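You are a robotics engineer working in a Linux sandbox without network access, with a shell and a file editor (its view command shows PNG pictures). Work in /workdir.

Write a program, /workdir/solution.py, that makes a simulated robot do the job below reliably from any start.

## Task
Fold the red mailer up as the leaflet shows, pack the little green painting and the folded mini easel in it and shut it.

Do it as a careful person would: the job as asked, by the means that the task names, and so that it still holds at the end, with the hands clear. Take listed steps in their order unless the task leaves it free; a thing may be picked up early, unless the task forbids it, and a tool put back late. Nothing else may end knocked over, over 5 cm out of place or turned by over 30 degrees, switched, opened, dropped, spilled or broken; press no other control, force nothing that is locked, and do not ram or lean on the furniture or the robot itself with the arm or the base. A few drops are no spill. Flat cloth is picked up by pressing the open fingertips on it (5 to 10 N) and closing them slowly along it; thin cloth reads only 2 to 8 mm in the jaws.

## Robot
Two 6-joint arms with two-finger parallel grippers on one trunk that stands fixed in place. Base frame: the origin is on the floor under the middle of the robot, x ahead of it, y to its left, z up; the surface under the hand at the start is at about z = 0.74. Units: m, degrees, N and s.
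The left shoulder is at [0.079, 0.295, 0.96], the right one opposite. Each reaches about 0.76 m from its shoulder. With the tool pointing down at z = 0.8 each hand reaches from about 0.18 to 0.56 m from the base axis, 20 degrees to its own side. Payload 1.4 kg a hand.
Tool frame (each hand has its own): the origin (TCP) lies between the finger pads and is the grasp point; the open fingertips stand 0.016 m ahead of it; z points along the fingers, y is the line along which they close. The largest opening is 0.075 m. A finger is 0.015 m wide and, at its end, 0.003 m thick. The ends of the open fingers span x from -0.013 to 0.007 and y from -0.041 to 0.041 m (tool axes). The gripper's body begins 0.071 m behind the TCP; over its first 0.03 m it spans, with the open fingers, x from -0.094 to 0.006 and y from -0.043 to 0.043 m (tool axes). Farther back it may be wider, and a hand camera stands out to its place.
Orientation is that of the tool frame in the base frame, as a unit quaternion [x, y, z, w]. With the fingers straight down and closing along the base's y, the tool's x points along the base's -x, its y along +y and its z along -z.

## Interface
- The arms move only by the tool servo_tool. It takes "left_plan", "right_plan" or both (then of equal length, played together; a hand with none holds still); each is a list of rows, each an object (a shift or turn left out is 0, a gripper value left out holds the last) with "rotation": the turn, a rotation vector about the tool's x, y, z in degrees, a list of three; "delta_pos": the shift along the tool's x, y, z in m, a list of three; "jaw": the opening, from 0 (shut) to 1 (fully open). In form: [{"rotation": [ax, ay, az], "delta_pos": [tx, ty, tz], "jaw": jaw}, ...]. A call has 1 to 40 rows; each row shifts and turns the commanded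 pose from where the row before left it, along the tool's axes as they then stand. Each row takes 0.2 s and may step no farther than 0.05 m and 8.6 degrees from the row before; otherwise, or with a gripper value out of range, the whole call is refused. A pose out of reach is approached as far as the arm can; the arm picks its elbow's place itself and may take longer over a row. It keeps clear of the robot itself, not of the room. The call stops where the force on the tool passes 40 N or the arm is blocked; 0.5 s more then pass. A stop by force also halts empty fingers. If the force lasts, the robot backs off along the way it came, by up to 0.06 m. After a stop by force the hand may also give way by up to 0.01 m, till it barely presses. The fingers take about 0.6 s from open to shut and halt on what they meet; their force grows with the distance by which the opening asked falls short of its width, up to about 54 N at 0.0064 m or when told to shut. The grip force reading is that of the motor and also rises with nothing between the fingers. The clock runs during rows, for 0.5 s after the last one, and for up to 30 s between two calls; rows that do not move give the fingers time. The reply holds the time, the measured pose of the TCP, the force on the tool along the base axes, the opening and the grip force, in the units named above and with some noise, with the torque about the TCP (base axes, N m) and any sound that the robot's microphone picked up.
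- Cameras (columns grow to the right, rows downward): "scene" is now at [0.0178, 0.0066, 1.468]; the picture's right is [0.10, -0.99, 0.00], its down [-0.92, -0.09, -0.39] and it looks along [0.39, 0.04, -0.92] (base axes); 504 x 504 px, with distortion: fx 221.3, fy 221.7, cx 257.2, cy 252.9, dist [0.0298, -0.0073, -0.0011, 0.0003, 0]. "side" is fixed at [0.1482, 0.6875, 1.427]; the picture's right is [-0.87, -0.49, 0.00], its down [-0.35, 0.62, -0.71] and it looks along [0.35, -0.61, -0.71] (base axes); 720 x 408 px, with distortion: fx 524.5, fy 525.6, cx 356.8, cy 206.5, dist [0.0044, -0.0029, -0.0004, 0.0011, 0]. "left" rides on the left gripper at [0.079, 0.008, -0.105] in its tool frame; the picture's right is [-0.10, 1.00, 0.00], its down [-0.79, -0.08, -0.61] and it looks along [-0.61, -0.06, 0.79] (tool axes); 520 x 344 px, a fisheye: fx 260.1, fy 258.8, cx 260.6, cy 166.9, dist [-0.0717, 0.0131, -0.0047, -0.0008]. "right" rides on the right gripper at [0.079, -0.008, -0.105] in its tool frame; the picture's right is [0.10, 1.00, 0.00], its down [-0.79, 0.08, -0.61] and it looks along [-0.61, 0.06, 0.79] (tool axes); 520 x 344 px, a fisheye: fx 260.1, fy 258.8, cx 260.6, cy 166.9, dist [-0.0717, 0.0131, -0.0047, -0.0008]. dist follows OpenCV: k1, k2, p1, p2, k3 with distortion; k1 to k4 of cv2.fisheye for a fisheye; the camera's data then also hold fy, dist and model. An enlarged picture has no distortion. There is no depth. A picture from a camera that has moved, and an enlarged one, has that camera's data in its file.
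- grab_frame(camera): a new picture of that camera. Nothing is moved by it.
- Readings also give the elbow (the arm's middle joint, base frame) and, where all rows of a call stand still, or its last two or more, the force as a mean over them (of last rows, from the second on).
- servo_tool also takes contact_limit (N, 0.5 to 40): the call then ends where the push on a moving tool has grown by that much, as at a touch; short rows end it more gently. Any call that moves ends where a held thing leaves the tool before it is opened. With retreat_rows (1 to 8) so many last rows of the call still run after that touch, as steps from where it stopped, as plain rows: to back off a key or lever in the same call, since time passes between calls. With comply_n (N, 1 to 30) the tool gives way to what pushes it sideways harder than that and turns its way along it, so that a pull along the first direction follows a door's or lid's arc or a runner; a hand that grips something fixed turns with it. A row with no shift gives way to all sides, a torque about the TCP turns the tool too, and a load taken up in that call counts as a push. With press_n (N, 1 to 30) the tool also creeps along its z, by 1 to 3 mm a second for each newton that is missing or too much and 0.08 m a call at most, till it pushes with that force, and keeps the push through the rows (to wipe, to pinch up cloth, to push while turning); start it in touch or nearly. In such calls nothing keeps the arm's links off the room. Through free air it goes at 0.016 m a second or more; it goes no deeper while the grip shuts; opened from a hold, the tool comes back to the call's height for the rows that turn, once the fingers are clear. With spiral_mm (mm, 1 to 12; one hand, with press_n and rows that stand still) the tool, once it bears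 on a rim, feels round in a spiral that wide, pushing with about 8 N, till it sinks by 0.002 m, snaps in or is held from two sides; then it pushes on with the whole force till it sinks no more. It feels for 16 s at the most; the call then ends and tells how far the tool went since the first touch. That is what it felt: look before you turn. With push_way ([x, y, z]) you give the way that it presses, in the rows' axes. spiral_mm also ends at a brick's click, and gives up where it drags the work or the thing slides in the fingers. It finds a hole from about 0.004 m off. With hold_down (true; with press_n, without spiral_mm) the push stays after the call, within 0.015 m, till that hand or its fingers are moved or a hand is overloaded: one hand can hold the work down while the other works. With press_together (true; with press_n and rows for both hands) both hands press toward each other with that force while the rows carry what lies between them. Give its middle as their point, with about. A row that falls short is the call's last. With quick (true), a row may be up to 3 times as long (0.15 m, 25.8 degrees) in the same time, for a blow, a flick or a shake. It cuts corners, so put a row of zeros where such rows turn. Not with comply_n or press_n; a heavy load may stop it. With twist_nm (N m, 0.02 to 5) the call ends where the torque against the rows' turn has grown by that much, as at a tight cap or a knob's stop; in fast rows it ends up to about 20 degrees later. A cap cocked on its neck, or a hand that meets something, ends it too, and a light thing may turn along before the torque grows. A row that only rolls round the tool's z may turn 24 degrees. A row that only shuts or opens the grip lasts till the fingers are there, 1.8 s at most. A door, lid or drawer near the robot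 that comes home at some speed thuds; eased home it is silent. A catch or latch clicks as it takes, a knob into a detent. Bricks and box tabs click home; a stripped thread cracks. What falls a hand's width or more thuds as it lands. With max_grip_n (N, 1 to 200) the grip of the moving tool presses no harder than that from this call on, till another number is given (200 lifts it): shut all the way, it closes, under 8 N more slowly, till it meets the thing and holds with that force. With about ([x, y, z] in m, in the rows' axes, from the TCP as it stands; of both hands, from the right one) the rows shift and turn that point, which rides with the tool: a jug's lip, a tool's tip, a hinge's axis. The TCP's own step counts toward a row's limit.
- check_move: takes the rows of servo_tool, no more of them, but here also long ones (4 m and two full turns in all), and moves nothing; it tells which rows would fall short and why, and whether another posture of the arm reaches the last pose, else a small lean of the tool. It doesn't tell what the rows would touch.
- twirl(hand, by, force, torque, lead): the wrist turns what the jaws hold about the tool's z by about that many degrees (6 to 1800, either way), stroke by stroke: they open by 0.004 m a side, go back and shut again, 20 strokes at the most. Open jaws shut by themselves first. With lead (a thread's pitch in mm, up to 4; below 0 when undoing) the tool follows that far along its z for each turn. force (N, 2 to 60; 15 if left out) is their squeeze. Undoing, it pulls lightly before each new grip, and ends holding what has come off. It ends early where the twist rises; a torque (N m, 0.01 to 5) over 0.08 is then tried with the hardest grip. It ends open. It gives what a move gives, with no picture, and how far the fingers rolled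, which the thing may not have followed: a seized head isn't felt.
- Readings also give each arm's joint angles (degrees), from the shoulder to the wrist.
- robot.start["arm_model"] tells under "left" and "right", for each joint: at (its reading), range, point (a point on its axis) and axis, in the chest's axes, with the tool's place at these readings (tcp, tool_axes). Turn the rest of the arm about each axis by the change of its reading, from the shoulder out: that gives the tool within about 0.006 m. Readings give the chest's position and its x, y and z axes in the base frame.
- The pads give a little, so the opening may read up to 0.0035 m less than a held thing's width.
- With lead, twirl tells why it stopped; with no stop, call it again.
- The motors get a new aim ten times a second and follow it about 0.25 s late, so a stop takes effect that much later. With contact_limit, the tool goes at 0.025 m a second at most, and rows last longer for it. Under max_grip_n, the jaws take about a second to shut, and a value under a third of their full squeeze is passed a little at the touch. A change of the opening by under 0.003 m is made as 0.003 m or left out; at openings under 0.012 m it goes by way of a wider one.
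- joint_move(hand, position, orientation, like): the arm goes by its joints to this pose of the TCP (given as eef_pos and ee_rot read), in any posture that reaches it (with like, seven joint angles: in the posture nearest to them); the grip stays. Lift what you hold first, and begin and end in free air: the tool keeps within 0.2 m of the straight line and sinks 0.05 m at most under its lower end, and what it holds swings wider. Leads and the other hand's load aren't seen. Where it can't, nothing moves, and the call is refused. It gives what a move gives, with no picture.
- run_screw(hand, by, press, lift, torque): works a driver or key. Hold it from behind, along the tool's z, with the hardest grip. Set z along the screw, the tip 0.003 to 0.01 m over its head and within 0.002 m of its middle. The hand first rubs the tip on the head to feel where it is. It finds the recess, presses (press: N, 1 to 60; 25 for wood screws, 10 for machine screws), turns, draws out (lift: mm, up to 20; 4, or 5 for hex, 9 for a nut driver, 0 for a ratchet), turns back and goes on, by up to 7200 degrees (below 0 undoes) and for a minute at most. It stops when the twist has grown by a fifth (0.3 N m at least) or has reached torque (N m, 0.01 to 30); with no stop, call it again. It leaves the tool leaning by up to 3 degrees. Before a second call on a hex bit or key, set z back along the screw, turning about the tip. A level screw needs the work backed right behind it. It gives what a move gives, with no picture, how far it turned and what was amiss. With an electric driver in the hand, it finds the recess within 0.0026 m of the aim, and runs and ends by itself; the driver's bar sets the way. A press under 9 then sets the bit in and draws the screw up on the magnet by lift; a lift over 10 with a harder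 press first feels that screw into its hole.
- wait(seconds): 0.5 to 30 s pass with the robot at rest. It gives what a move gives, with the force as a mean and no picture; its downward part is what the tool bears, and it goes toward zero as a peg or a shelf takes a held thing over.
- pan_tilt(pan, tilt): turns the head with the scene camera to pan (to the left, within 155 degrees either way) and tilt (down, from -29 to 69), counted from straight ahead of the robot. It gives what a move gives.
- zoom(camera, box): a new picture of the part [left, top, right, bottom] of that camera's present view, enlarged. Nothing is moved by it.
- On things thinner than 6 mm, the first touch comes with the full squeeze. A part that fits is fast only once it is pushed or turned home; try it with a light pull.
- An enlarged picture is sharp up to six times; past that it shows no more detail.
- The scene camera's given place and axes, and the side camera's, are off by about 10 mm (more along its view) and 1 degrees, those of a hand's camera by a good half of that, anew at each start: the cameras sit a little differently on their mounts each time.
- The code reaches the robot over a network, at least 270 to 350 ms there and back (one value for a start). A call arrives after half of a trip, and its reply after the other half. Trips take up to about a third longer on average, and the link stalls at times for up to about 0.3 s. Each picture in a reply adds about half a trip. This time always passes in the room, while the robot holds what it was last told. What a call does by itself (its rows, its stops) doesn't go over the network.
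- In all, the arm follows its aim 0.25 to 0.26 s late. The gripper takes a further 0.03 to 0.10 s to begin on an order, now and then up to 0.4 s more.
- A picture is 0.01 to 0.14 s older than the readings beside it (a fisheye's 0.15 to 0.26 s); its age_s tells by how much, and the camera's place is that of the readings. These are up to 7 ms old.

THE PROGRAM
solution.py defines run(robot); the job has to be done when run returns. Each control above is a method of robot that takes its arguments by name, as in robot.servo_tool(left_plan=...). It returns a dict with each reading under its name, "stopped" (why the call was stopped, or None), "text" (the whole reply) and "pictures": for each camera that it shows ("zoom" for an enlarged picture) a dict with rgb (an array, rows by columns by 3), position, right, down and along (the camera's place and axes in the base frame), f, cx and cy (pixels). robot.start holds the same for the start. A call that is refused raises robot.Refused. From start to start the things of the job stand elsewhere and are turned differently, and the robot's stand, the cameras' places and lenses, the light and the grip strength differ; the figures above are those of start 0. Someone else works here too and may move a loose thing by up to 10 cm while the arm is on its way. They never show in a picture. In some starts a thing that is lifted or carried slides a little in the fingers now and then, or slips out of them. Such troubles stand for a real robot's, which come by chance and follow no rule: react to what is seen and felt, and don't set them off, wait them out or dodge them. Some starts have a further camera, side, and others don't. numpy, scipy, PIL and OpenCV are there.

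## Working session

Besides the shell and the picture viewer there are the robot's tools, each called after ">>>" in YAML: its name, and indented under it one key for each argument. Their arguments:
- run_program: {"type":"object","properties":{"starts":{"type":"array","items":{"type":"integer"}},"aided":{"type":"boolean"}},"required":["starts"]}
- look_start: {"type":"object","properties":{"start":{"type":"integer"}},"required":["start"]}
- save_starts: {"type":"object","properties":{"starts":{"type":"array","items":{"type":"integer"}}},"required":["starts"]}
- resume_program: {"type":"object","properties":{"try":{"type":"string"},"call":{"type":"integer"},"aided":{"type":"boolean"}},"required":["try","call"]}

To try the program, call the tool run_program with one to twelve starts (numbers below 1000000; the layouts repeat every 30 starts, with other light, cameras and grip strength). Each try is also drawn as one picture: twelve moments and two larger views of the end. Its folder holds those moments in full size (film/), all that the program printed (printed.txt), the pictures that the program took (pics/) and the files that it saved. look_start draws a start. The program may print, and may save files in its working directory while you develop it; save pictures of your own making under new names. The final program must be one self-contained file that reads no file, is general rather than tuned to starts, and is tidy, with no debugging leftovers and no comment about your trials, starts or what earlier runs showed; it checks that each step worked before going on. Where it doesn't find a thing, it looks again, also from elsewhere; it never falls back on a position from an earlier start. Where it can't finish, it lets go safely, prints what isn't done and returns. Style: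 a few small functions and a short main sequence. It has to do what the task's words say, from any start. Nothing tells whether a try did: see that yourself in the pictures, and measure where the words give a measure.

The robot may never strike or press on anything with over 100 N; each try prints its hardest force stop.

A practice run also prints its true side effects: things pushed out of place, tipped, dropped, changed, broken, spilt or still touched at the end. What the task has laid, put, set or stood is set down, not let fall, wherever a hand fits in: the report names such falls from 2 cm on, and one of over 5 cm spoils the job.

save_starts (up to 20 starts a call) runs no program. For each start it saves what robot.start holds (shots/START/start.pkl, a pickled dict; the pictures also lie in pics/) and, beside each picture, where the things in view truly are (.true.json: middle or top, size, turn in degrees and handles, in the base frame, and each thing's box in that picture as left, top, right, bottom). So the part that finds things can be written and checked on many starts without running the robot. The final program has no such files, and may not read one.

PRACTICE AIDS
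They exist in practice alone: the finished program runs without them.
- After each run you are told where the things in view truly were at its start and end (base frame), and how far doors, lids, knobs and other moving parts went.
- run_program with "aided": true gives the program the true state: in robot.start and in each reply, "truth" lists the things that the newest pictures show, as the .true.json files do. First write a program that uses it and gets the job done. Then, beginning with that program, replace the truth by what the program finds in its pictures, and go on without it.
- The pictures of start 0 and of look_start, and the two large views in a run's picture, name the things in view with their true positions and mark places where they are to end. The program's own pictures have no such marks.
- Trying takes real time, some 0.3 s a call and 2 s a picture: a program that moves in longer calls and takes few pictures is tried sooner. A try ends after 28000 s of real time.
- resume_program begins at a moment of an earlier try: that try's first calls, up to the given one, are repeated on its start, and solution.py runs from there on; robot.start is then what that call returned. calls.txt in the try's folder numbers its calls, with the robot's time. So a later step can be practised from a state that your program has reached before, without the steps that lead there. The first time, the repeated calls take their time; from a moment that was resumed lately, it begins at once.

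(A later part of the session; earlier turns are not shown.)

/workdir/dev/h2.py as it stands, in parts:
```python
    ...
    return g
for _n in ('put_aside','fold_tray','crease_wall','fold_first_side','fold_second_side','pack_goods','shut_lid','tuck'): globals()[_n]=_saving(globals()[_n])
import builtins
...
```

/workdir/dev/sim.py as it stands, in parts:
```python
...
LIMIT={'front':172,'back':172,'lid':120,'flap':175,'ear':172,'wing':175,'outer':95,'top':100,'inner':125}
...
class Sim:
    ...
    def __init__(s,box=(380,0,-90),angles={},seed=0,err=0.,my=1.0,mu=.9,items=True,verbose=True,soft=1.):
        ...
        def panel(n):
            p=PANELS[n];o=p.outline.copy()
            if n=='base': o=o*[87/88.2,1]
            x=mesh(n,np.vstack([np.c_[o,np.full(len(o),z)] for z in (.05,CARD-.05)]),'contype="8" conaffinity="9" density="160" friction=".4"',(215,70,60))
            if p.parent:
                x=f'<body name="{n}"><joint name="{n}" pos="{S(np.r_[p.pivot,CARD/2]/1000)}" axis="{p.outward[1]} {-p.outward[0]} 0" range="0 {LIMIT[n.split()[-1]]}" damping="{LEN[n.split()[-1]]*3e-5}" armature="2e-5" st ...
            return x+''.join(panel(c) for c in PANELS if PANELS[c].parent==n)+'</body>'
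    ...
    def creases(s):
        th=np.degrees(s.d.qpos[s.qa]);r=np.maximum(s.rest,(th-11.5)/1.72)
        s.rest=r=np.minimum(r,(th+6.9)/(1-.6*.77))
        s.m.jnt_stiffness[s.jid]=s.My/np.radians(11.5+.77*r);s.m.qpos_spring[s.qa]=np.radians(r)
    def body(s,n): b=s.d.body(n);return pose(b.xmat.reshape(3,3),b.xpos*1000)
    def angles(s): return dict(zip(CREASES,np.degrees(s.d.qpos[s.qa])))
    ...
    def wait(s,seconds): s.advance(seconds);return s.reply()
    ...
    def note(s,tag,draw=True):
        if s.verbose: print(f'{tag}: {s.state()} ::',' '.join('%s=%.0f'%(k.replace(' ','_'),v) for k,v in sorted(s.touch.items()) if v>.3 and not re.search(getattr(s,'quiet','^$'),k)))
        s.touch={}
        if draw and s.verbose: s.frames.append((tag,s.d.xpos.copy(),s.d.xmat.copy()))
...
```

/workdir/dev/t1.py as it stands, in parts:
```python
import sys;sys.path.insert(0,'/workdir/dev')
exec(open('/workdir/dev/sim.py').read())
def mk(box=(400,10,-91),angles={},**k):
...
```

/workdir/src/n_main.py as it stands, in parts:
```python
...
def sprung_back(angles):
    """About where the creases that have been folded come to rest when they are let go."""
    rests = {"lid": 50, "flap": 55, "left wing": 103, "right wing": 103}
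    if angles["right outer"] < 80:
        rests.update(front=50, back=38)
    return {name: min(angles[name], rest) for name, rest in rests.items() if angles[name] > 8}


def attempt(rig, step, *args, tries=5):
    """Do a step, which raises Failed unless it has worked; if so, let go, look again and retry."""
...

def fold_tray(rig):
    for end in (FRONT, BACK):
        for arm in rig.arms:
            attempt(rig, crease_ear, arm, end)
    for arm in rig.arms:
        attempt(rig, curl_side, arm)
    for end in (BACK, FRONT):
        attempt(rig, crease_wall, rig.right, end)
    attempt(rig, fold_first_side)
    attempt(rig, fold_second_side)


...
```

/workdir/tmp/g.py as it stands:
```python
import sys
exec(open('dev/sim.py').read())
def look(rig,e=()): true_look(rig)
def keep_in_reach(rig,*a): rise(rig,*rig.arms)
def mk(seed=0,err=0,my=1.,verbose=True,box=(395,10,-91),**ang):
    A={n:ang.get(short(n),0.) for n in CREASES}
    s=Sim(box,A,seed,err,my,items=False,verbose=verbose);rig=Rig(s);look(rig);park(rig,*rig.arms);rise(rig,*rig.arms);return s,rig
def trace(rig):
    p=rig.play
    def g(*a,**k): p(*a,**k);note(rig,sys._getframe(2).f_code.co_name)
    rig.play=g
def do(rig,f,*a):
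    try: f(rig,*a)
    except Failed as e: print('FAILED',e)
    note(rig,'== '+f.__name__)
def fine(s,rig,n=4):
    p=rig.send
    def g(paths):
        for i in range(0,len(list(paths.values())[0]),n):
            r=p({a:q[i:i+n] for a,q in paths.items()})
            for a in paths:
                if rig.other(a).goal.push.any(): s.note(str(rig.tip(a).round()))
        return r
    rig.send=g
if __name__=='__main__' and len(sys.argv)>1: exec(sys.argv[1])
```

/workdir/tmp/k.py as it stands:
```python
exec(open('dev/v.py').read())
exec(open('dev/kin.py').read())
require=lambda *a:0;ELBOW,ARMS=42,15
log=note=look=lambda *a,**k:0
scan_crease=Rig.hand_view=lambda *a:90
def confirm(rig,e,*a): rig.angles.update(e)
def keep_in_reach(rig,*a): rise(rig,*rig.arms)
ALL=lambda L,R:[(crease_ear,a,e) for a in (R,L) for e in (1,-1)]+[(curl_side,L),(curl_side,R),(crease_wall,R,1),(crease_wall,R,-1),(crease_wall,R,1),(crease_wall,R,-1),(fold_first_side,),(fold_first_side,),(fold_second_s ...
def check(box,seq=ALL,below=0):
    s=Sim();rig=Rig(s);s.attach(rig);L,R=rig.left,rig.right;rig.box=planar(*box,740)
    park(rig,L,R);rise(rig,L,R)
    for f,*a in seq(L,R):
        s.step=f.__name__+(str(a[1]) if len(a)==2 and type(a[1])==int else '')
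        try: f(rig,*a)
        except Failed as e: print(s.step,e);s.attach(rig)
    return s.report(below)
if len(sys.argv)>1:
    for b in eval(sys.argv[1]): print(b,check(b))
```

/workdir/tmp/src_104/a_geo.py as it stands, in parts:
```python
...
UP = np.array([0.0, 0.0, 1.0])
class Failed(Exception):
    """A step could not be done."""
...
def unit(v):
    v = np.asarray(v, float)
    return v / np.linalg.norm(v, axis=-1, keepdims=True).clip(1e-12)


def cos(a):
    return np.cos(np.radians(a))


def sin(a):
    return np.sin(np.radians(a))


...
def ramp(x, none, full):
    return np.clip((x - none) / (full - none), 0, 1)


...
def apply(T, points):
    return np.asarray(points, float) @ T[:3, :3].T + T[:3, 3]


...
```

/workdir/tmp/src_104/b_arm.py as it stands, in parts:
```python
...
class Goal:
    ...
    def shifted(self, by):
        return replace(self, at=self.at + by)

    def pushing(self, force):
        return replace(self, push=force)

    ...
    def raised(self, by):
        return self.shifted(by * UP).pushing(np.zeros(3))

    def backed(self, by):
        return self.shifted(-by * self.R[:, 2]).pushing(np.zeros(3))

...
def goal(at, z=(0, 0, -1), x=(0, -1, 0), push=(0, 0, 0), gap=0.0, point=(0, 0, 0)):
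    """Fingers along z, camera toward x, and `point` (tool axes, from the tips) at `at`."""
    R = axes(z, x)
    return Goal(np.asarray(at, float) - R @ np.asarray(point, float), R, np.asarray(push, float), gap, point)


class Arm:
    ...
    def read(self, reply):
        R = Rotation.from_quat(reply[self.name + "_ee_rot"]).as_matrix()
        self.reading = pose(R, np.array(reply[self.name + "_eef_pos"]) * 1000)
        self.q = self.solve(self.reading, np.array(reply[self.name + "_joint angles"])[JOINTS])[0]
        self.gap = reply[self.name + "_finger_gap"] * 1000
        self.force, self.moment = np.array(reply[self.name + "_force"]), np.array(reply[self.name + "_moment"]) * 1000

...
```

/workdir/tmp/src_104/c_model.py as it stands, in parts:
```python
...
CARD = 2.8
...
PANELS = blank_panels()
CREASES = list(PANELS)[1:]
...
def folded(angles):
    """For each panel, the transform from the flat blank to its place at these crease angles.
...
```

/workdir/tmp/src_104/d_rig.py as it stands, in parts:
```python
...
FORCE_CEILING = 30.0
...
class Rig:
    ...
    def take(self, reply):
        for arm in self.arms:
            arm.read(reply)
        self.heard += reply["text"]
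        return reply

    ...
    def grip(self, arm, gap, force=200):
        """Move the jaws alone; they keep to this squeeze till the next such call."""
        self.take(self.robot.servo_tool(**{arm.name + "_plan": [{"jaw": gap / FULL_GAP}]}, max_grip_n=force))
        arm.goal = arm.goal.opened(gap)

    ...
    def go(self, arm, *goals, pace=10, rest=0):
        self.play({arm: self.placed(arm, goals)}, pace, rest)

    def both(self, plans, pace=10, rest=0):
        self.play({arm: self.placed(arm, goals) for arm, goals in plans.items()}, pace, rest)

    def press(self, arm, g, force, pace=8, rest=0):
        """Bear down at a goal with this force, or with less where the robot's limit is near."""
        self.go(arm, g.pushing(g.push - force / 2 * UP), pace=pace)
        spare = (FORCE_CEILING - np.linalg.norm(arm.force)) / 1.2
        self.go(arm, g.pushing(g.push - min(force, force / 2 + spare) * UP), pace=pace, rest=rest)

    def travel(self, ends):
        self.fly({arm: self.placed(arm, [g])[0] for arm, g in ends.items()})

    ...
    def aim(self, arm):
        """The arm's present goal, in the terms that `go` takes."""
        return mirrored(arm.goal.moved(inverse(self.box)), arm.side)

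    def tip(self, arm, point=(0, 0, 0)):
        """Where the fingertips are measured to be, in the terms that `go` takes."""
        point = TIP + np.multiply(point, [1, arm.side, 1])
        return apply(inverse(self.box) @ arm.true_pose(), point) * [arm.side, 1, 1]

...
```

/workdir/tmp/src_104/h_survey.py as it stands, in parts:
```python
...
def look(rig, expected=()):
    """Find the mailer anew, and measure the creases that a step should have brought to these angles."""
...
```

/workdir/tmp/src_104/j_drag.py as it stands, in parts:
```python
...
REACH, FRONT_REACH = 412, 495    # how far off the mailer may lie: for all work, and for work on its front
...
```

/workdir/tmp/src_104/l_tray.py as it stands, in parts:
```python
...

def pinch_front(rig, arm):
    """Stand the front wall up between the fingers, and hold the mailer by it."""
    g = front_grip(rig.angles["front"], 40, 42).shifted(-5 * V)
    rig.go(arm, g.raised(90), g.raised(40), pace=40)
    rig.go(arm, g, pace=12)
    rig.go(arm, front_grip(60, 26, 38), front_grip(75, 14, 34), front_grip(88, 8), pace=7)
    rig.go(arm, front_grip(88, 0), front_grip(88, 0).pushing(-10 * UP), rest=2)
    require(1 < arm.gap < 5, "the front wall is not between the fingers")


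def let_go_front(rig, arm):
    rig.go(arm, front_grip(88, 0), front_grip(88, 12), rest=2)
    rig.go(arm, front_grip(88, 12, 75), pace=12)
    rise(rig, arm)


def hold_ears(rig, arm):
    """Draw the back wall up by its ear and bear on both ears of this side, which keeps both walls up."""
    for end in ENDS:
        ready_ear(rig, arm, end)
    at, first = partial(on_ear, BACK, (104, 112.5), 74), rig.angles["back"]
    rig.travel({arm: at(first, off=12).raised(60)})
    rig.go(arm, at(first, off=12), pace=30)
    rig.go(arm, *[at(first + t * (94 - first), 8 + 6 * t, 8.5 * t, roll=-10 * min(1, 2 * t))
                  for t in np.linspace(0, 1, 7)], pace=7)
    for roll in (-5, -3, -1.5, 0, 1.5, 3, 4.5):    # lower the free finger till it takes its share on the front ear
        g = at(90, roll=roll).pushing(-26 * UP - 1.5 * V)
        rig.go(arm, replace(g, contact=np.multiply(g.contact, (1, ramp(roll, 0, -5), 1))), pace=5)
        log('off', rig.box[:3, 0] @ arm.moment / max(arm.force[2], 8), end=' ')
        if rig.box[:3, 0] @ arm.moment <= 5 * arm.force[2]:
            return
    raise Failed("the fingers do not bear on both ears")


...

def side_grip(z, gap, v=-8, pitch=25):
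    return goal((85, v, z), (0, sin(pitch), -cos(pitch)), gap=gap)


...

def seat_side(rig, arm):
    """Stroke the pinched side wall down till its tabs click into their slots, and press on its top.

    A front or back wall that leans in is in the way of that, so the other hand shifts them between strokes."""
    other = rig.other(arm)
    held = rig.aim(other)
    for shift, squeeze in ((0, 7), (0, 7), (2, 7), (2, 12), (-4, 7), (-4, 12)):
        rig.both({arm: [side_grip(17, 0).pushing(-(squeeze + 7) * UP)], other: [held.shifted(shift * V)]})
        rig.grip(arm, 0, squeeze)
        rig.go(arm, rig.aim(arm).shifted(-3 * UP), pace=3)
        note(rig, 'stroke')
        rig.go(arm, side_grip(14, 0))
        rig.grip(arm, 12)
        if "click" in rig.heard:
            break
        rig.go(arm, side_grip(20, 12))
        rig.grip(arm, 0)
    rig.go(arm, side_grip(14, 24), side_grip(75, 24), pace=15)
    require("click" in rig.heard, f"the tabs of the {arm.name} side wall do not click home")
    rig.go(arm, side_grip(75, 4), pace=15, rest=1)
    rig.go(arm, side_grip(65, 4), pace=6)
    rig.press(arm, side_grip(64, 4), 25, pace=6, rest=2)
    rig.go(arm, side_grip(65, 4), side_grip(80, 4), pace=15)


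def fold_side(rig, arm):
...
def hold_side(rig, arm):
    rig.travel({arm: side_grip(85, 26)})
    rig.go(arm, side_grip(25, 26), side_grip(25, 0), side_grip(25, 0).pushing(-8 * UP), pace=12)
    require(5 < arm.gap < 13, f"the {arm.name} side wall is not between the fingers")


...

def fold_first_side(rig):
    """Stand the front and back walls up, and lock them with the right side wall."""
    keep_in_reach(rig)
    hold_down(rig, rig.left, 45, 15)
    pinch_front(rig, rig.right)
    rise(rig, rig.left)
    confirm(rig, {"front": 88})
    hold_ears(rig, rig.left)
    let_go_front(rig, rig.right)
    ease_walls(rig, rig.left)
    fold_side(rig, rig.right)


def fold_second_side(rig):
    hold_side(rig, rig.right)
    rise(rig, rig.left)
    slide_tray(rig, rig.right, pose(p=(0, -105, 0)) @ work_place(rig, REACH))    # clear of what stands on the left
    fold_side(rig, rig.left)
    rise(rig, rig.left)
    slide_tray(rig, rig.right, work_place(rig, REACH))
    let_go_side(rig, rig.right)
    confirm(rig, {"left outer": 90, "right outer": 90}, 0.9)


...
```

View /workdir/tmp/a.png

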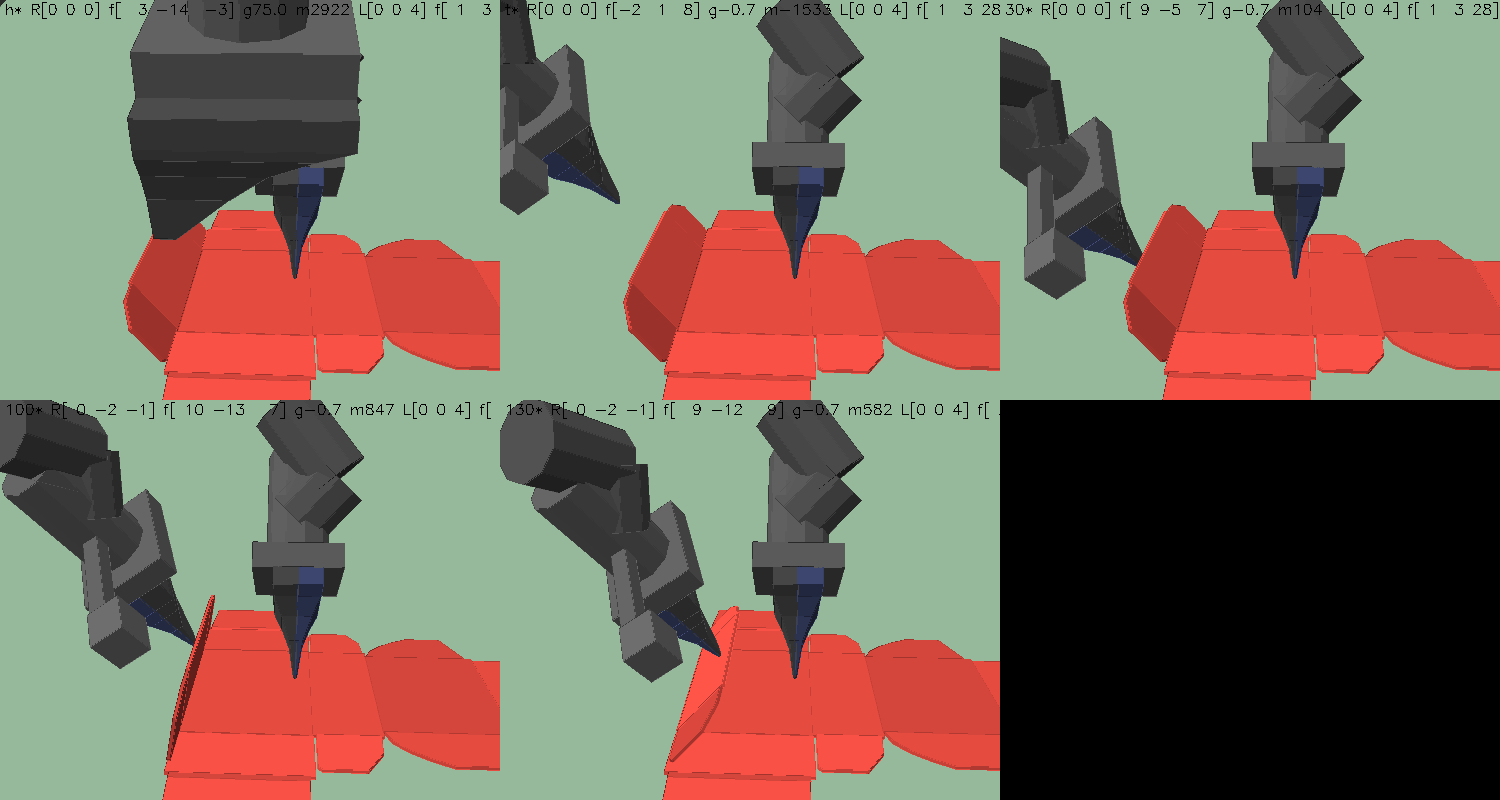

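>>> resume_program:
  try: "031_start14"
  call: 51
  aided: true

```text
start 14: the program ran to its end; ended at 246 s after 40 calls; force stops 0; side effects: mailer is still touched; mailer front is still touched; picture: runs/108_start14/film.png
truly, at the start (base frame, m): red mailer middle [0.397, 0.016, 0.741], turned -98.0 degrees; little green painting middle [0.405, -0.271, 0.748], turned 179.0 degrees; red mailer inside top [0.401, 0.016, 0.743], turned -98.0 degrees; folded mini easel middle [0.51, -0.235, 0.749], turned -61.0 degrees; drain hopper middle [0.335, 0.54, 0.765], turned -90.0 degrees; red mailer right inner wall middle [0.37, -0.165, 0.741], turned to 0.0 degrees (shut 90.0, open 0.0); catch beaker middle [0.335, 0.315, 0.775], turned -90.0 degrees; red mailer right wall top middle [0.375, -0.133, 0.741], turned to 0.0 degrees (shut 90.0, open 0.0); thumb nut middle [0.431, 0.315, 0.757], turned -90.0 degrees; red mailer right outer wall middle [0.38, -0.1, 0.741], turned to -0.0 degrees (shut 90.0, open 0.0); thumb nut middle [0.483, 0.315, 0.757], turned -90.0 degrees; spacer tube middle [0.529, 0.315, 0.787], turned -90.0 degrees; red mailer right back ear middle [0.465, -0.104, 0.741], turned to 0.0 degrees (shut 90.0, open 0.0); red mailer right front ear middle [0.297, -0.08, 0.741], turned to -0.0 degrees (shut 90.0, open 0.0); peg board middle [0.505, 0.315, 0.753], turned -90.0 degrees; spacer tube middle [0.579, 0.315, 0.787], turned -90.0 degrees
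truly, at the end (base frame, m): red mailer middle [0.427, -0.004, 0.741], turned -98.0 degrees; little green painting middle [0.405, -0.271, 0.748], turned 179.0 degrees; red mailer inside top [0.431, -0.004, 0.743], turned -98.0 degrees; folded mini easel middle [0.51, -0.235, 0.749], turned -61.0 degrees; red mailer front wall middle [0.352, 0.006, 0.764], turned to 49.8 degrees (shut 90.0, open 0.0); red mailer back wall middle [0.512, -0.015, 0.741], turned to 0.0 degrees (shut 90.0, open 0.0); red mailer left back ear middle [0.525, 0.094, 0.742], turned to 1.1 degrees (shut 90.0, open 0.0); red mailer left outer wall middle [0.443, 0.113, 0.742], turned to 0.1 degrees (shut 90.0, open 0.0); red mailer right front ear middle [0.336, -0.102, 0.761], turned to -6.0 degrees (shut 90.0, open 0.0); red mailer left front ear middle [0.365, 0.115, 0.761], turned to -6.0 degrees (shut 90.0, open 0.0); red mailer left wall top middle [0.447, 0.146, 0.742], turned to -0.0 degrees (shut 90.0, open 0.0); red mailer lid middle [0.596, -0.027, 0.742], turned to 0.0 degrees (shut 90.0, open 0.0); red mailer right back ear middle [0.496, -0.124, 0.742], turned to 0.1 degrees (shut 90.0, open 0.0); red mailer left lid wing middle [0.61, 0.071, 0.742], turned to 1.0 degrees (shut 90.0, open 0.0); red mailer right outer wall middle [0.411, -0.121, 0.742], turned to 0.0 degrees (shut 90.0, open 0.0); red mailer left inner wall middle [0.451, 0.178, 0.742], turned to -0.0 degrees (shut 90.0, open 0.0)
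truly, parts that move: red mailer right inner wall turns from 90 (shut) to 0 (open) degrees: 0 at the start, 0 to 0 on the way, -0 at the end; red mailer right wall top turns from 90 (shut) to 0 (open) degrees: 0 at the start, 0 to 0 on the way, -0 at the end; red mailer right outer wall turns from 90 (shut) to 0 (open) degrees: -0 at the start, -0 to 0.1 on the way, 0 at the end; red mailer right back ear turns from 90 (shut) to 0 (open) degrees: 0 at the start, 0 to 0.1 on the way, 0.1 at the end; red mailer right front ear turns from 90 (shut) to 0 (open) degrees: -0 at the start, -32.7 to -0 on the way, -6 at the end; red mailer front wall turns from 90 (shut) to 0 (open) degrees: 57.2 at the start, 48.9 to 148.5 on the way, 49.8 at the end; red mailer left front ear turns from 90 (shut) to 0 (open) degrees: 0 at the start, -32.7 to 0 on the way, -6 at the end; red mailer left outer wall turns from 90 (shut) to 0 (open) degrees: 0.1 at the start, 0.1 to 0.1 on the way, 0.1 at the end
[426.  -2. 740.] -98.0
130 | box 1 0 y0 t0 | front=131 | R[-1 -2  0] f[ 1 -5  3] g0.0 m-27 L[ 2 -6 -3] f[ 4 -1 27] g0.0 m-13
8 | box 1 0 y0 t0 | front=135 | R[-1 -2 -1] f[ 2 -4  4] g0.0 m-51 L[ 2 -6 -3] f[ 5 -1 26] g0.0 m3
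12 | box 1 0 y0 t0 | front=139 rfe=-9 lfe=-9 | R[-1 -2 -1] f[ 2 -7  8] g0.0 m-20 L[ 2 -6 -3] f[ 5 -2 26] g0.0 m-20
16 | box 1 1 y0 t0 | front=144 rfe=-20 lfe=-20 | R[ 0 -1 -2] f[  3 -10  13] g0.0 m-42 L[ 2 -5 -3] f[ 5 -3 27] g0.0 m6
22 | box 1 1 y0 t0 | front=148 rfe=-33 lfe=-33 | R[ 1 -2 -3] f[  0 -10  16] g0.0 m-0 L[ 2 -5 -3] f[ 5 -1 28] g0.0 m-65
rel | box 1 1 y0 t0 | front=85 rfe=-15 lfe=-15 | R[ 3 -1 -1] f[ 1 -1  2] g0.0 m-19 L[ 2 -5 -3] f[ 5 -2 27] g0.0 m-32
dwell | box 1 1 y0 t0 | front=147 rfe=-30 lfe=-30 | R[ 1  5 -1] f[-2 -4  8] g0.0 m38 L[ 2 -5 -3] f[ 4 -1 26] g0.0 m-37
rel | box 1 1 y0 t0 | front=57 rfe=-8 lfe=-8 | R[0 3 3] f[0 2 1] g0.0 m-0 L[ 2 -5 -3] f[ 5 -2 26] g0.0 m4
dwell | box 2 1 y0 t0 | front=66 rfe=-10 lfe=-10 | R[ 20  -4 -15] f[ 1 -1  0] g0.0 m33 L[ 2 -5 -3] f[ 4 -1 26] g0.0 m-3
rel | box 2 1 y0 t0 | front=51 rfe=-6 lfe=-6 | R[3 2 0] f[1 1 2] g0.0 m-34 L[ 1 -5 -3] f[ 4 -1 26] g0.0 m-37
later | box 2 1 y0 t0 | front=50 | R[3 2 0] f[1 1 2] g0.0 m-34 L[ 1 -5 -3] f[ 4 -1 26] g0.0 m-37
```

```bash
cd /workdir && cp -r src tmp/src_draftA && cp tmp/src_104/m_lid.py src/m_lid.py && diff tmp/src_104 src | grep -v '^[<>0-9-]'; cat src/h_survey.py | sed -n 1,60p
```

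```text
diff tmp/src_104/k_crease.py src/k_crease.py


# ---------------------------------------------------------------- taking stock

FINGER_ENDS = np.array([[5.2, -38.5, 15.5], [5.2, 38.5, 15.5]])
VIEWPOINTS = [goal(at, z, x, gap=FULL_GAP) for at, z, x in (
    ((150, 40, 140), (-1.6, 0, -1), (1, 0, 0)), ((0, -30, 125), (-0.3, 0.3, -1), (1, 0.6, 0)),
    ((20, 0, 125), (0, 0.1, -1), (1, -0.3, 0)), ((40, 70, 120), (0, 0.2, -1), (0.5, -1, 0)),
    ((0, 80, 120), (-0.5, 0.3, -1), (0, -1, 0)), ((20, 0, 120), (0, 0.75, -1), (0, -1, 0)),
    ((70, 0, 125), (0, 0, -1), (0, -1, 0)), ((60, 40, 120), (-0.5, 0, -1), (-1, -1, 0)))]
WORK_PLACE = planar(395, 10, -91, TABLE)


def park(rig, *arms):
    rig.fly({arm: goal((255, -425 * arm.side, 960), x=(-1, 0, 0), gap=FULL_GAP) for arm in arms})


def find_blank(rig):
    """Find the flat blank, and learn from it how the head's camera is off."""
    park(rig, *rig.arms)
    for pan, tilt in ((-5, 62), (25, 55), (-30, 55)):
        rig.robot.pan_tilt(pan=pan, tilt=tilt)
        rig.head = rig.picture("scene")
        box, score = search_mailer(View(rig.head), WORK_PLACE[:3, 3], rig.angles, range(0, 360, 4))
        if score > 0.5:
            view = rig.overhead(apply(box, BLANK_MIDDLE), 260)
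            rig.box, given = fit_mailer(view, box, rig.angles, (16, 8), {})[0], view.pose
            fit_camera(view, rig.box, rig.angles)
            rig.correction, rig.tints["scene"] = view.pose @ inverse(given), table_tint(view, rig.box)
            return
    raise Failed("the mailer is nowhere to be seen")


def find_finger_ends(views, mount):
    """Pixels of the open fingers' ends: the tips of what is dark in all of a hand's views."""
    light = np.median([view.rgb.max(2) for view in views], 0)
    for end in FINGER_ENDS:
        at, behind = views[0].pixels([end, end - (4, 0, 20)], mount)
        grid = np.moveaxis(np.mgrid[-40:40:0.25, -40:40:0.25], 0, -1) + at
        patch = cv2.remap(light, grid.astype(np.float32), None, cv2.INTER_LINEAR)
        _, labels, stats, _ = cv2.connectedComponentsWithStats(np.uint8(patch < np.percentile(patch, [2, 60]).mean()))
        dark = grid[labels == 1 + stats[1:, cv2.CC_STAT_AREA].argmax()]
        ahead = dark @ unit(at - behind)
        yield dark[ahead > ahead.max() - 1.5].mean(0)


def calibrate(rig, arm):
    """Learn the errors of an arm's readings and of its camera's mount from views of the blank."""
    shoulder, usual, middle = arm.points[0], apply(WORK_PLACE, BLANK_MIDDLE), apply(rig.box, BLANK_MIDDLE)
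    frame = pose(p=shoulder) @ planar(0, 0, arm.bearing(middle) - arm.bearing(usual)) @ pose(p=-shoulder) @ WORK_PLACE
    views, shots = [], []
    for g in VIEWPOINTS:
        rig.fly({arm: mirrored(g, arm.side).moved(frame)}, rest=2)
        views.append(rig.hand_view(arm))
        fit_camera(views[-1], rig.box, rig.angles)
        found, sought = support(views[-1], rig.box, rig.angles, 1)
        if found > max(80, 0.45 * sought):
            shots.append((arm.q, views[-1]))
    park(rig, arm)
    require(len(shots) >= 3, f"the {arm.name} hand's camera does not make out the mailer")
```

```bash
cd /workdir && cat > src/k_crease.py <<'E'


# ---------------------------------------------------------------- creasing the blank

U, V = np.eye(3)[:2]


def on(panel, point, **angles):
    """Where a point of a panel is at these angles, given by kind of crease."""
    return apply(folded({name: angles.get(name.split()[-1], 0) for name in CREASES})[panel], point)


def rise(rig, *arms):
    """Take the hands up off the mailer and out to its sides."""
    low = [arm for arm in arms if rig.aim(arm).at[2] < 120]
    if low:
        rig.both({arm: [rig.aim(arm).raised(4)] for arm in low}, pace=7)
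        rig.both({arm: [rig.aim(arm).raised(124 - rig.aim(arm).at[2])] for arm in low}, pace=40)
    rig.travel({arm: goal((225, -30, 170), (-0.3, 0, -1), gap=arm.goal.gap) for arm in arms})


def hold_down(rig, arm, u, v, tilt=0):
    """Pin the blank to the table, with the wrist leant out of the other hand's way."""
    g = goal((u, v, 2), (-0.65, tilt, -1), U)
    rig.go(arm, g.raised(90), g.raised(20), pace=40)
    rig.go(arm, g.raised(3), pace=8)
    rig.press(arm, g, 21)


def lever(crease, along, tilt, angle, radius, lean, inward=0, onward=0, lift=0):
    """Shut fingers with their flat against a panel that stands at `angle` on its crease."""
    pivot, flat = np.array([*PANELS[crease].pivot, lift]), np.array([*PANELS[crease].outward, 0])
    axis = -U if crease == "front" else V
    out, ahead = flat * cos(angle) + UP * sin(angle), UP * cos(angle) - flat * sin(angle)
    at = pivot + along * axis + radius * out + 2 * (flat * cos(lean) - UP * sin(lean))
    return goal(at, tilt * axis - flat * sin(lean) - UP * cos(lean), -axis, onward * ahead - inward * out)


def pry(rig, arm, at, r):
    """Lift a flat panel's edge off the table by the friction of the fingers pushed against it."""
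    g = at(0, r + 6, -5)
    rig.go(arm, g.raised(90), g.raised(20), pace=40)
    rig.go(arm, g.raised(5), g.pushing(-7 * UP), at(0, r, -5, 13, -7), pace=5)
    note(rig, 'pre')
    rig.go(arm, *[at(a, r, -5 - 0.4 * a, 10, 1) for a in range(5, 51, 5)], pace=8)
    note(rig, 'pried')
    rig.go(arm, at(45, r + 15, -8), at(15, r + 15, 10), pace=15)


def crease_back_ear(rig, arm):
    """Lay an ear of the flat back wall right over, so that it springs back to stand upright."""
    at = partial(lever, "right back ear", 78, 0.37)
    keep_in_reach(rig)
    hold_down(rig, rig.other(arm), 25, 78, 0.68)
    pry(rig, arm, at, 52)
    over = [at(a, 40, 25, lift=a / 35) for a in range(20, 181, 20)]
    rig.go(arm, at(4, 60, 25), at(6, 44, 25), *over, at(180, 40, 25, onward=4, lift=5), pace=12)
    rig.go(arm, *[at(a, 40, 25, lift=5) for a in range(160, 59, -25)], pace=25)
    rise(rig, *rig.arms)
    confirm(rig, {arm.name + " back ear": 91}, 0.85)


def curl_side(rig, arm):
    """Bend the end of a side wall up far enough for a finger to get under it."""
    keep_in_reach(rig)
    hold_down(rig, rig.other(arm), 45, 15)
    pry(rig, arm, partial(lever, "right inner", 0, 0), 56.5)
    rise(rig, *rig.arms)
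    confirm(rig, {arm.name + " inner": 13}, 0.55)


def curl_front(rig):
    keep_in_reach(rig, FRONT_REACH)
    hold_down(rig, rig.left, 5, 42, -0.25)
    pry(rig, rig.right, partial(lever, "front", -15, 0.55), 59)
    rise(rig, *rig.arms)
    confirm(rig, {"front": 20}, 0.5)


def stand_front(rig):
    """Press the front wall far over and keep it there a while, so that it springs back to stand upright."""
    def pressing(angle):
        g = at(angle, 46, 35, onward=4 * ramp(angle, 20, 60), lift=angle / 35)
        return g.pushing(g.push - 17 * ramp(angle, 132, 152) * UP)

    arm, at = rig.right, partial(lever, "front", 0, 0.55)
    keep_in_reach(rig, FRONT_REACH)
    hold_down(rig, rig.left, 15, 42)
    rig.travel({arm: at(3, 70, 25).raised(90)})
    rig.go(arm, at(3, 70, 25).raised(15), pace=30)
    rig.go(arm, at(3, 70, 25), at(5, 50, 25), *map(pressing, range(30, 131, 20)), pace=12)
    for angle in range(136, 165, 4):
        rig.go(arm, pressing(angle), pace=6)
        _, v, z = rig.tip(arm, (5, 0, 0)) - (0, -56.5, CARD / 2)
        reached = 180 - np.degrees(np.arctan2(z, v))
        note(rig, '%d %.0f' % (angle, reached))
        if reached > 152 or np.linalg.norm(arm.force) > FORCE_CEILING:
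            break
    rig.take(rig.robot.wait(seconds=20))
    rig.go(arm, *[at(a, 46, 35, lift=5) for a in range(130, 69, -20)], pace=15)
    note(rig, 'rel')
    rise(rig, *rig.arms)
    require(reached > 145, "the front wall does not fold far enough")
    rig.angles.update({"front": 90, "left front ear": -20, "right front ear": -20})
    look(rig)


def fold_front_ear(rig, arm):
    """Push an ear of the upright front wall round with one finger, and pinch it to the wall with the other behind."""
    def at(angle, gap=None):
        out, ahead = U * cos(angle) + V * sin(angle), V * cos(angle) - U * sin(angle)
        spot = (85, -56.5, 24) + 34 * out - (2 + 4 * abs(sin(angle))) * ahead
        gap = (40 if angle < 90 else spot[1] + 61) if gap is None else gap
        return goal(spot, (-1.1, 0, -1), U, 1.5 * ahead * (0 < angle < 150), gap, (0, -gap / 2, 0))

    pinch = goal((51, -55, 24), (-1.1, 0, -1), U)
    rig.travel({arm: at(-60, 0).raised(70)})
    rig.go(arm, at(-60, 0), pace=20)
    rig.go(arm, at(-30, 10), *map(at, range(0, 161, 20)), pinch, pace=10, rest=4)
    note(rig, 'pinched')
    pinched = 3 < arm.gap < 9
    rig.go(arm, *map(at, (160, 135, 110, 85, 65)), at(65).raised(70), pace=15)
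    note(rig, 'rel')
    require(pinched, f"the {arm.name} front ear does not fold")
    rig.angles[arm.name + " front ear"] = 91


def on_ear(angle, inward=0, onward=0, off=0):
    """Shut fingers laid across the edge of an ear of the back wall, which is at `angle`."""
    at = on("right back ear", (124, 105, CARD / 2), back=angle, ear=97)
    out, pitch = unit((at - (0, 56.5, CARD / 2)) * [0, 1, 1]), np.interp(angle, (0, 60), (42, 30))
    return goal(at + off * out, (-cos(pitch), 0, -sin(pitch)), -UP, onward * np.cross(U, out) - inward * out,
                point=(6, np.interp(angle, (50, 70), (5, -5)), -18))


def draw_back_wall(rig, arm):
    """Stand the back wall up by its ear, and keep it so."""
    first = rig.angles["back"]
    rig.travel({arm: on_ear(first, off=15).raised(70)})
    rig.go(arm, on_ear(first, off=15), pace=30)
    rig.go(arm, on_ear(first, 3), *[on_ear(a, 7.2, 5.6) for a in np.linspace(first, 95, 11)], on_ear(95, 9, 7))
    note(rig, 'drawn')
E
python3 - <<'E'
s=open('/workdir/src/l_tray.py').read()
a=s.index('def pinch_front');b=s.index('def let_go_front')
s=s[:a]+s[b:]
a=s.index('def hold_ears');b=s.index('def side_grip')
s=s[:a]+'''def ease_back_wall(rig, arm):
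    """Move the hand on its ear till the back wall stands just short of upright, clear of the side wall's top."""
    angle = 92
    for _ in range(8):
        rig.go(arm, on_ear(angle, 7.2, 4.5), pace=3)
        confirm(rig, {"back": 89}, 0.85)
        note(rig, 'ease %.0f' % angle)
        excess = rig.angles["back"] - 88
        if abs(excess) < 1.3:
            return
        angle -= np.clip(0.8 * excess, -5, 3)
    raise Failed("the back wall does not stay upright")


def clamp_back_wall(rig, arm):
    """Pinch the back wall's ear with the fingertips on the floor: that keeps the wall up and the mailer in place."""
    def at(z, gap):
        return goal((82, 12, z), (0, sin(40), -cos(40)), gap=gap)

    other = rig.other(arm)
    hold_down(rig, arm, 30, 0)
    draw_back_wall(rig, other)
    rig.go(arm, rig.aim(arm).raised(4), pace=7)
    rig.go(arm, rig.aim(arm).raised(15).shifted(-25 * V), rig.aim(arm).raised(85).shifted(-30 * V), pace=25)
    rig.travel({arm: at(6, 26).backed(95)})
    rig.go(arm, at(16, 26), pace=20)
    rig.go(arm, at(8, 14), at(6, 10), at(6, 10).pushing(-9 * UP), pace=5)
    ease_back_wall(rig, other)
    rig.go(arm, at(6, 0).pushing(-9 * UP), rest=3)
    require(1 < arm.gap < 5, "the back wall's ear is not between the fingers")
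    rig.press(arm, at(6, 0), 21)
    note(rig, 'clamped')
    rise(rig, other)
    confirm(rig, {"back": 88}, 0.96)
    note(rig, 'alone')


'''+s[b:]
a=s.index('def seat_side');b=s.index('        rig.grip(arm, 0, squeeze)')
s=s[:a]+'''def seat_side(rig, arm):
    """Stroke the pinched side wall down till its tabs click into their slots, and press on its top."""
    for squeeze in (7, 7, 12, 7):
        rig.go(arm, side_grip(17, 0).pushing(-(squeeze + 7) * UP))
'''+s[b:]
a=s.index('def fold_first_side');b=s.index('def fold_second_side')
s=s[:a]+'''def fold_first_ear(rig):
    keep_in_reach(rig, FRONT_REACH)
    hold_down(rig, rig.left, -10, 5, -0.2)
    fold_front_ear(rig, rig.right)
    rise(rig, *rig.arms)
    look(rig)


def fold_first_side(rig):
    """Stand the back wall up, and lock it and the front wall with the right side wall."""
    keep_in_reach(rig)
    clamp_back_wall(rig, rig.left)
    fold_side(rig, rig.right)


'''+s[b:]
s=s.replace('''    fold_side(rig, rig.left)
''','''    if rig.angles["left front ear"] < 45:
        fold_front_ear(rig, rig.left)
    fold_side(rig, rig.left)
''')
s=s.replace('''    hold_side(rig, rig.right)
    rise(rig, rig.left)
''','''    hold_side(rig, rig.right)
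    rig.grip(rig.left, 20)
    rise(rig, rig.left)
''')
open('/workdir/src/l_tray.py','w').write(s)
s=open('/workdir/src/n_main.py').read()
a=s.index('def fold_tray');b=s.index('    attempt(rig, fold_first_side)')
s=s[:a]+'''def fold_tray(rig):
    attempt(rig, curl_front)
    attempt(rig, stand_front)
    attempt(rig, fold_first_ear)
    for arm in rig.arms:
        attempt(rig, crease_back_ear, arm)
        attempt(rig, curl_side, arm)
'''+s[b:]
s=s.replace('rests.update(front=50, back=38)','rests["back"] = 38')
open('/workdir/src/n_main.py','w').write(s)
s=open('/workdir/dev/sim.py').read()
s=s.replace('''range="0 {LIMIT''','''range="{-90*('ear' in n)} {LIMIT''').replace('s.rest=r=np.minimum(r,(th+6.9)/(1-.6*.77))','s.rest=r=np.minimum(r,np.where(th>-4,th+9,(th+11.5)/1.5))').replace('np.radians(11.5+.77*r)','np.radians(11.5+.77*abs(r))').replace('(th-11.5)/1.72','(th-11.5)/1.6')
open('/workdir/dev/sim.py','w').write(s)
s=open('/workdir/tmp/k.py').read()
a=s.index('ALL=');b=s.index('def check')
s=s[:a]+"ALL=lambda L,R:[(curl_front,),(stand_front,),(fold_first_ear,)]+[(f,a) for a in (R,L) for f in (crease_back_ear,curl_side)]+[(fold_first_side,),(fold_first_side,),(fold_second_side,),(fold_second_side,),(fold_lid,),(fold_lid,),(shut_lid,),(shut_lid,),(let_go,)]\n"+s[b:]
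open('/workdir/tmp/k.py','w').write(s)
s=open('/workdir/dev/h2.py').read()
s=s.replace("'crease_wall',","'stand_front','fold_first_ear',")
open('/workdir/dev/h2.py','w').write(s)
E
grep -n "def look" -A32 src/h_survey.py; python3 tmp/k.py "[(380,10,-91),(395,10,-91),(420,10,-91)]"
```

```text
89:def look(rig, expected=()):
90-    """Find the mailer anew, and measure the creases that a step should have brought to these angles."""
91-    expected = dict(expected)
92-    angles, near = {**rig.angles, **expected}, rig.box[:3, 3]
93-    view = rig.overhead(apply(rig.box, (0, 110, 0)), 265)
94-    fits = [measure_mailer(view, rig.box, angles, expected)]
95-    if fits[0][0] < 0.6:
96-        view = rig.overhead(apply(rig.box, BLANK_MIDDLE), 400)
97-        box = search_mailer(view, near, angles, yaw_of(rig.box) + np.arange(-72, 73, 4))[0]
98-        fits.append(measure_mailer(rig.overhead(apply(box, (0, 110, 0)), 265), box, angles, expected))
99-    share, box, angles = max(fits, key=lambda fit: fit[0])
100-    require(share > 0.2, "the mailer cannot be made out")
101-    rig.box, rig.angles = box, angles
102-
103-
104-def confirm(rig, expected, share=0.7):
105-    look(rig, expected)
106-    for name, angle in expected.items():
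107-        require(rig.angles[name] > share * angle, f"the mailer's {name} panel is not folded")
(380, 10, -91) curl_front.arms=-4(13,-72,36)
(395, 10, -91) curl_front.arms=-4(13,-71,36)
(420, 10, -91) curl_front.arms=-3(13,-71,36)
```

```bash
cd /workdir && time python3 tmp/g.py "
s,rig=mk(my=.7);L,R=rig.left,rig.right;s.quiet='table|base'
for f,*a in [(curl_front,),(stand_front,),(fold_first_ear,)]+[(f,a) for a in (R,L) for f in (crease_back_ear,curl_side)]+[(fold_first_side,),(fold_second_side,)]: do(rig,f,*a)
" | cut -c1-220
```

```text
pre: box 395 10 -0 y-91 t0  :: 
pried: box 399 9 -0 y-90 t0 front=5 :: R.b0|front=19
FAILED the mailer's front panel is not folded
== curl_front: box 399 9 -0 y-90 t0 front=5 :: 
136 140: box 409 9 -0 y-88 t0 front=5 :: R.b0|front=20
140 148: box 409 9 -0 y-88 t0 front=5 :: 
144 163: box 409 9 -0 y-88 t0 front=5 :: 
rel: box 409 9 -0 y-88 t0 front=5 :: 
== stand_front: box 407 8 -0 y-88 t0 front=5 :: 
pinched: box 407 9 -0 y-88 t0 front=5 :: 
rel: box 407 9 -0 y-88 t0 front=5 :: 
FAILED the right front ear does not fold
== fold_first_ear: box 407 9 -0 y-88 t0 front=5 :: 
pre: box 409 7 -0 y-88 t0 front=5 :: L.a0|back=4 L.b0|back=21
pried: box 409 7 -0 y-88 t0 front=5 rbe=48 :: L.a0|back=7 L.b0|back=23 R.a0|right_back_ear=13
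== crease_back_ear: box 407 8 -0 y-88 t0 front=5 rbe=101 :: L.a0|back=6 L.b0|back=22 R.a0|right_back_ear=9 R.b0|right_back_ear=12
pre: box 408 8 -0 y-88 t0 front=5 rbe=101 :: R.a0|right_inner=23
pried: box 408 8 -0 y-88 t0 front=5 rbe=101 rt=5 ri=44 :: R.a0|right_inner=14
== curl_side: box 408 8 -0 y-88 t0 front=5 rbe=101 ri=20 :: R.a0|right_inner=9
pre: box 409 9 -0 y-88 t0 front=5 rbe=101 ri=20 :: R.a0|back=24 R.b0|back=4
pried: box 409 9 -0 y-88 t0 front=5 rbe=101 ri=20 lbe=48 :: L.b0|left_back_ear=13 R.a0|back=22 R.b0|back=6
== crease_back_ear: box 408 8 -0 y-88 t0 front=5 rbe=101 ri=20 lbe=101 :: L.a0|left_back_ear=13 L.b0|left_back_ear=9 R.a0|back=23 R.b0|back=7
pre: box 408 8 -0 y-88 t0 front=5 rbe=101 ri=20 lbe=101 :: L.b0|left_inner=12
pried: box 408 8 -0 y-88 t0 front=5 rbe=101 ri=20 lbe=101 lt=5 li=44 :: L.b0|left_inner=12
== curl_side: box 408 8 -0 y-88 t0 front=5 rbe=101 ri=20 lbe=101 li=20 :: L.b0|left_inner=9
drawn: box 402 6 -0 y-92 t0 front=5 rbe=101 ri=20 lbe=101 li=20 :: R.a0|right_back_ear=16 R.b0|right_back_ear=8
FAILED the mailer's back panel is not folded
== fold_first_side: box 402 6 -0 y-92 t0 front=5 rbe=101 ri=20 lbe=101 li=20 :: L.a0|left_outer=8
FAILED the right side wall is not between the fingers
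== fold_second_side: box 402 6 -0 y-92 t0 front=5 rbe=101 ri=20 lbe=101 li=20 :: L.a0|left_outer=12
real	0m36.052s
user	0m36.013s
sys	0m0.054s
```

```bash
cd /workdir && sed -i 's/s=Sim(box,A,seed,err,my,items/s=Sim(box,A,seed,err,my,mu=1.4,items/' tmp/g.py && time python3 tmp/g.py "
s,rig=mk(my=.7);L,R=rig.left,rig.right;s.quiet='table|base'
for f,*a in [(curl_front,),(stand_front,),(fold_first_ear,)]+[(f,a) for a in (R,L) for f in (crease_back_ear,curl_side)]+[(fold_first_side,),(fold_second_side,)]: do(rig,f,*a)
" | cut -c1-220 | grep -v '^pre'
```

```text
pried: box 399 9 -0 y-90 t0 front=41 :: R.b0|front=12
== curl_front: box 399 9 -0 y-90 t0 front=18 :: R.b0|front=7
136 117: box 462 10 -0 y-85 t0 front=10 :: R.b0|front=40
140 135: box 463 10 -0 y-85 t0 front=5 :: R.b0|front=13
144 182: box 464 9 -0 y-84 t0  :: R.b0|front=10
rel: box 464 9 -0 y-84 t0 front=10 :: R.b0|front=9
== stand_front: box 446 8 -0 y-83 t0 front=10 :: 
pinched: box 446 8 -0 y-83 t0 front=10 :: 
rel: box 446 8 -0 y-83 t0 front=10 :: 
FAILED the right front ear does not fold
== fold_first_ear: box 446 8 -0 y-83 t0 front=10 :: 
pried: box 447 7 -0 y-83 t0 front=10 rbe=47 :: L.a0|back=5 L.b0|back=22 R.a0|right_back_ear=11
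== crease_back_ear: box 446 7 -0 y-83 t0 front=10 rbe=101 :: L.a0|back=6 L.b0|back=22 R.a0|right_back_ear=9 R.b0|right_back_ear=11
pried: box 446 7 -0 y-83 t0 front=10 rbe=101 rt=5 ri=44 :: R.a0|right_inner=12
== curl_side: box 446 7 -0 y-83 t0 front=10 rbe=101 ri=20 :: R.a0|right_inner=9
pried: box 448 8 -0 y-83 t0 front=10 rbe=101 ri=20 lbe=47 :: L.b0|left_back_ear=15 R.a0|back=57 R.b0|back=5
== crease_back_ear: box 446 7 -0 y-83 t0 front=10 rbe=101 ri=20 lbe=101 :: L.a0|left_back_ear=12 L.b0|left_back_ear=9 R.a0|back=23 R.b0|back=7
pried: box 447 7 -0 y-83 t0 front=10 rbe=101 ri=20 lbe=101 lt=5 li=44 :: L.b0|left_inner=12
== curl_side: box 447 7 -0 y-83 t0 front=10 rbe=101 ri=20 lbe=101 li=20 :: L.b0|left_inner=9
FAILED the right hand cannot reach [575. -41. 852.]
== fold_first_side: box 447 7 -0 y-83 t0 front=10 rbe=101 ri=20 lbe=101 li=20 :: 
FAILED the right side wall is not between the fingers
== fold_second_side: box 447 7 -0 y-83 t0 front=10 rbe=101 ri=20 lbe=101 li=20 :: 
real	0m32.907s
user	0m32.779s
sys	0m0.096s
```

```bash
cd /workdir && time python3 tmp/g.py "
s,rig=mk(my=.7,front=20);L,R=rig.left,rig.right;s.quiet='base';fine(s,rig,2)
do(rig,stand_front)
s.film(slice(12,24),eye=(-150,-600,150),at=(-60,0,40),cols=4,f=1100)
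" | cut -c1-220 | sed -n 12,32p
```

```text
[  -0. -128.   93.]: box 395 10 -0 y-91 t0 front=20 :: 
[  -0. -128.   43.]: box 395 10 -0 y-91 t0 front=20 :: 
[  -0. -128.   18.]: box 395 10 -0 y-91 t0 front=20 :: 
[  -0. -128.    3.]: box 395 10 -0 y-91 t0 front=20 :: 
[   1. -127.    3.]: box 395 10 -0 y-91 t0 front=20 :: R.a0|table=69
[  -1. -107.   18.]: box 396 10 -0 y-91 t0 front=27 :: R.a0|table=44 R.b0|front=9
[ -1. -97.  31.]: box 397 10 -0 y-91 t0 front=43 :: R.b0|front=21
[ -4. -74.  46.]: box 400 11 -0 y-91 t0 front=67 :: R.b0|front=19
[ -4. -57.  51.]: box 400 11 -0 y-91 t0 front=88 :: R.b0|front=5
[ -4. -40.  49.]: box 400 11 -0 y-91 t0 front=107 :: R.b0|front=5
[ -4. -26.  42.]: box 400 11 -0 y-91 t0 front=127 :: R.b0|front=5
[ -4. -22.  39.]: box 400 10 -0 y-91 t0 front=133 :: R.a0|front=1 R.b0|front=7
136 135: box 400 10 -0 y-91 t0 front=133 :: 
[ -3. -20.  37.]: box 400 10 -0 y-91 t0 front=136 rfe=-3 lfe=-3 :: R.a0|front=5 R.b0|front=9
140 139: box 400 10 -0 y-91 t0 front=136 rfe=-3 lfe=-3 :: 
[ -3. -18.  35.]: box 400 10 -0 y-91 t0 front=139 rfe=-5 lfe=-5 :: R.a0|front=9 R.b0|front=12
144 142: box 400 10 -0 y-91 t0 front=139 rfe=-5 lfe=-5 :: 
[ -3. -17.  34.]: box 401 10 -0 y-91 t0 front=141 rfe=-7 lfe=-7 :: R.a0|front=14 R.b0|front=17
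148 144: box 401 10 -0 y-91 t0 front=141 rfe=-7 lfe=-7 :: 
[ -2. -21.  39.]: box 403 10 -0 y-91 t0 front=131 :: R.a0|front=14 R.b0|front=17
[ -2. -33.  47.]: box 403 10 -0 y-91 t0 front=114 :: R.b0|front=6
real	0m13.642s
user	0m13.663s
sys	0m0.054s
```

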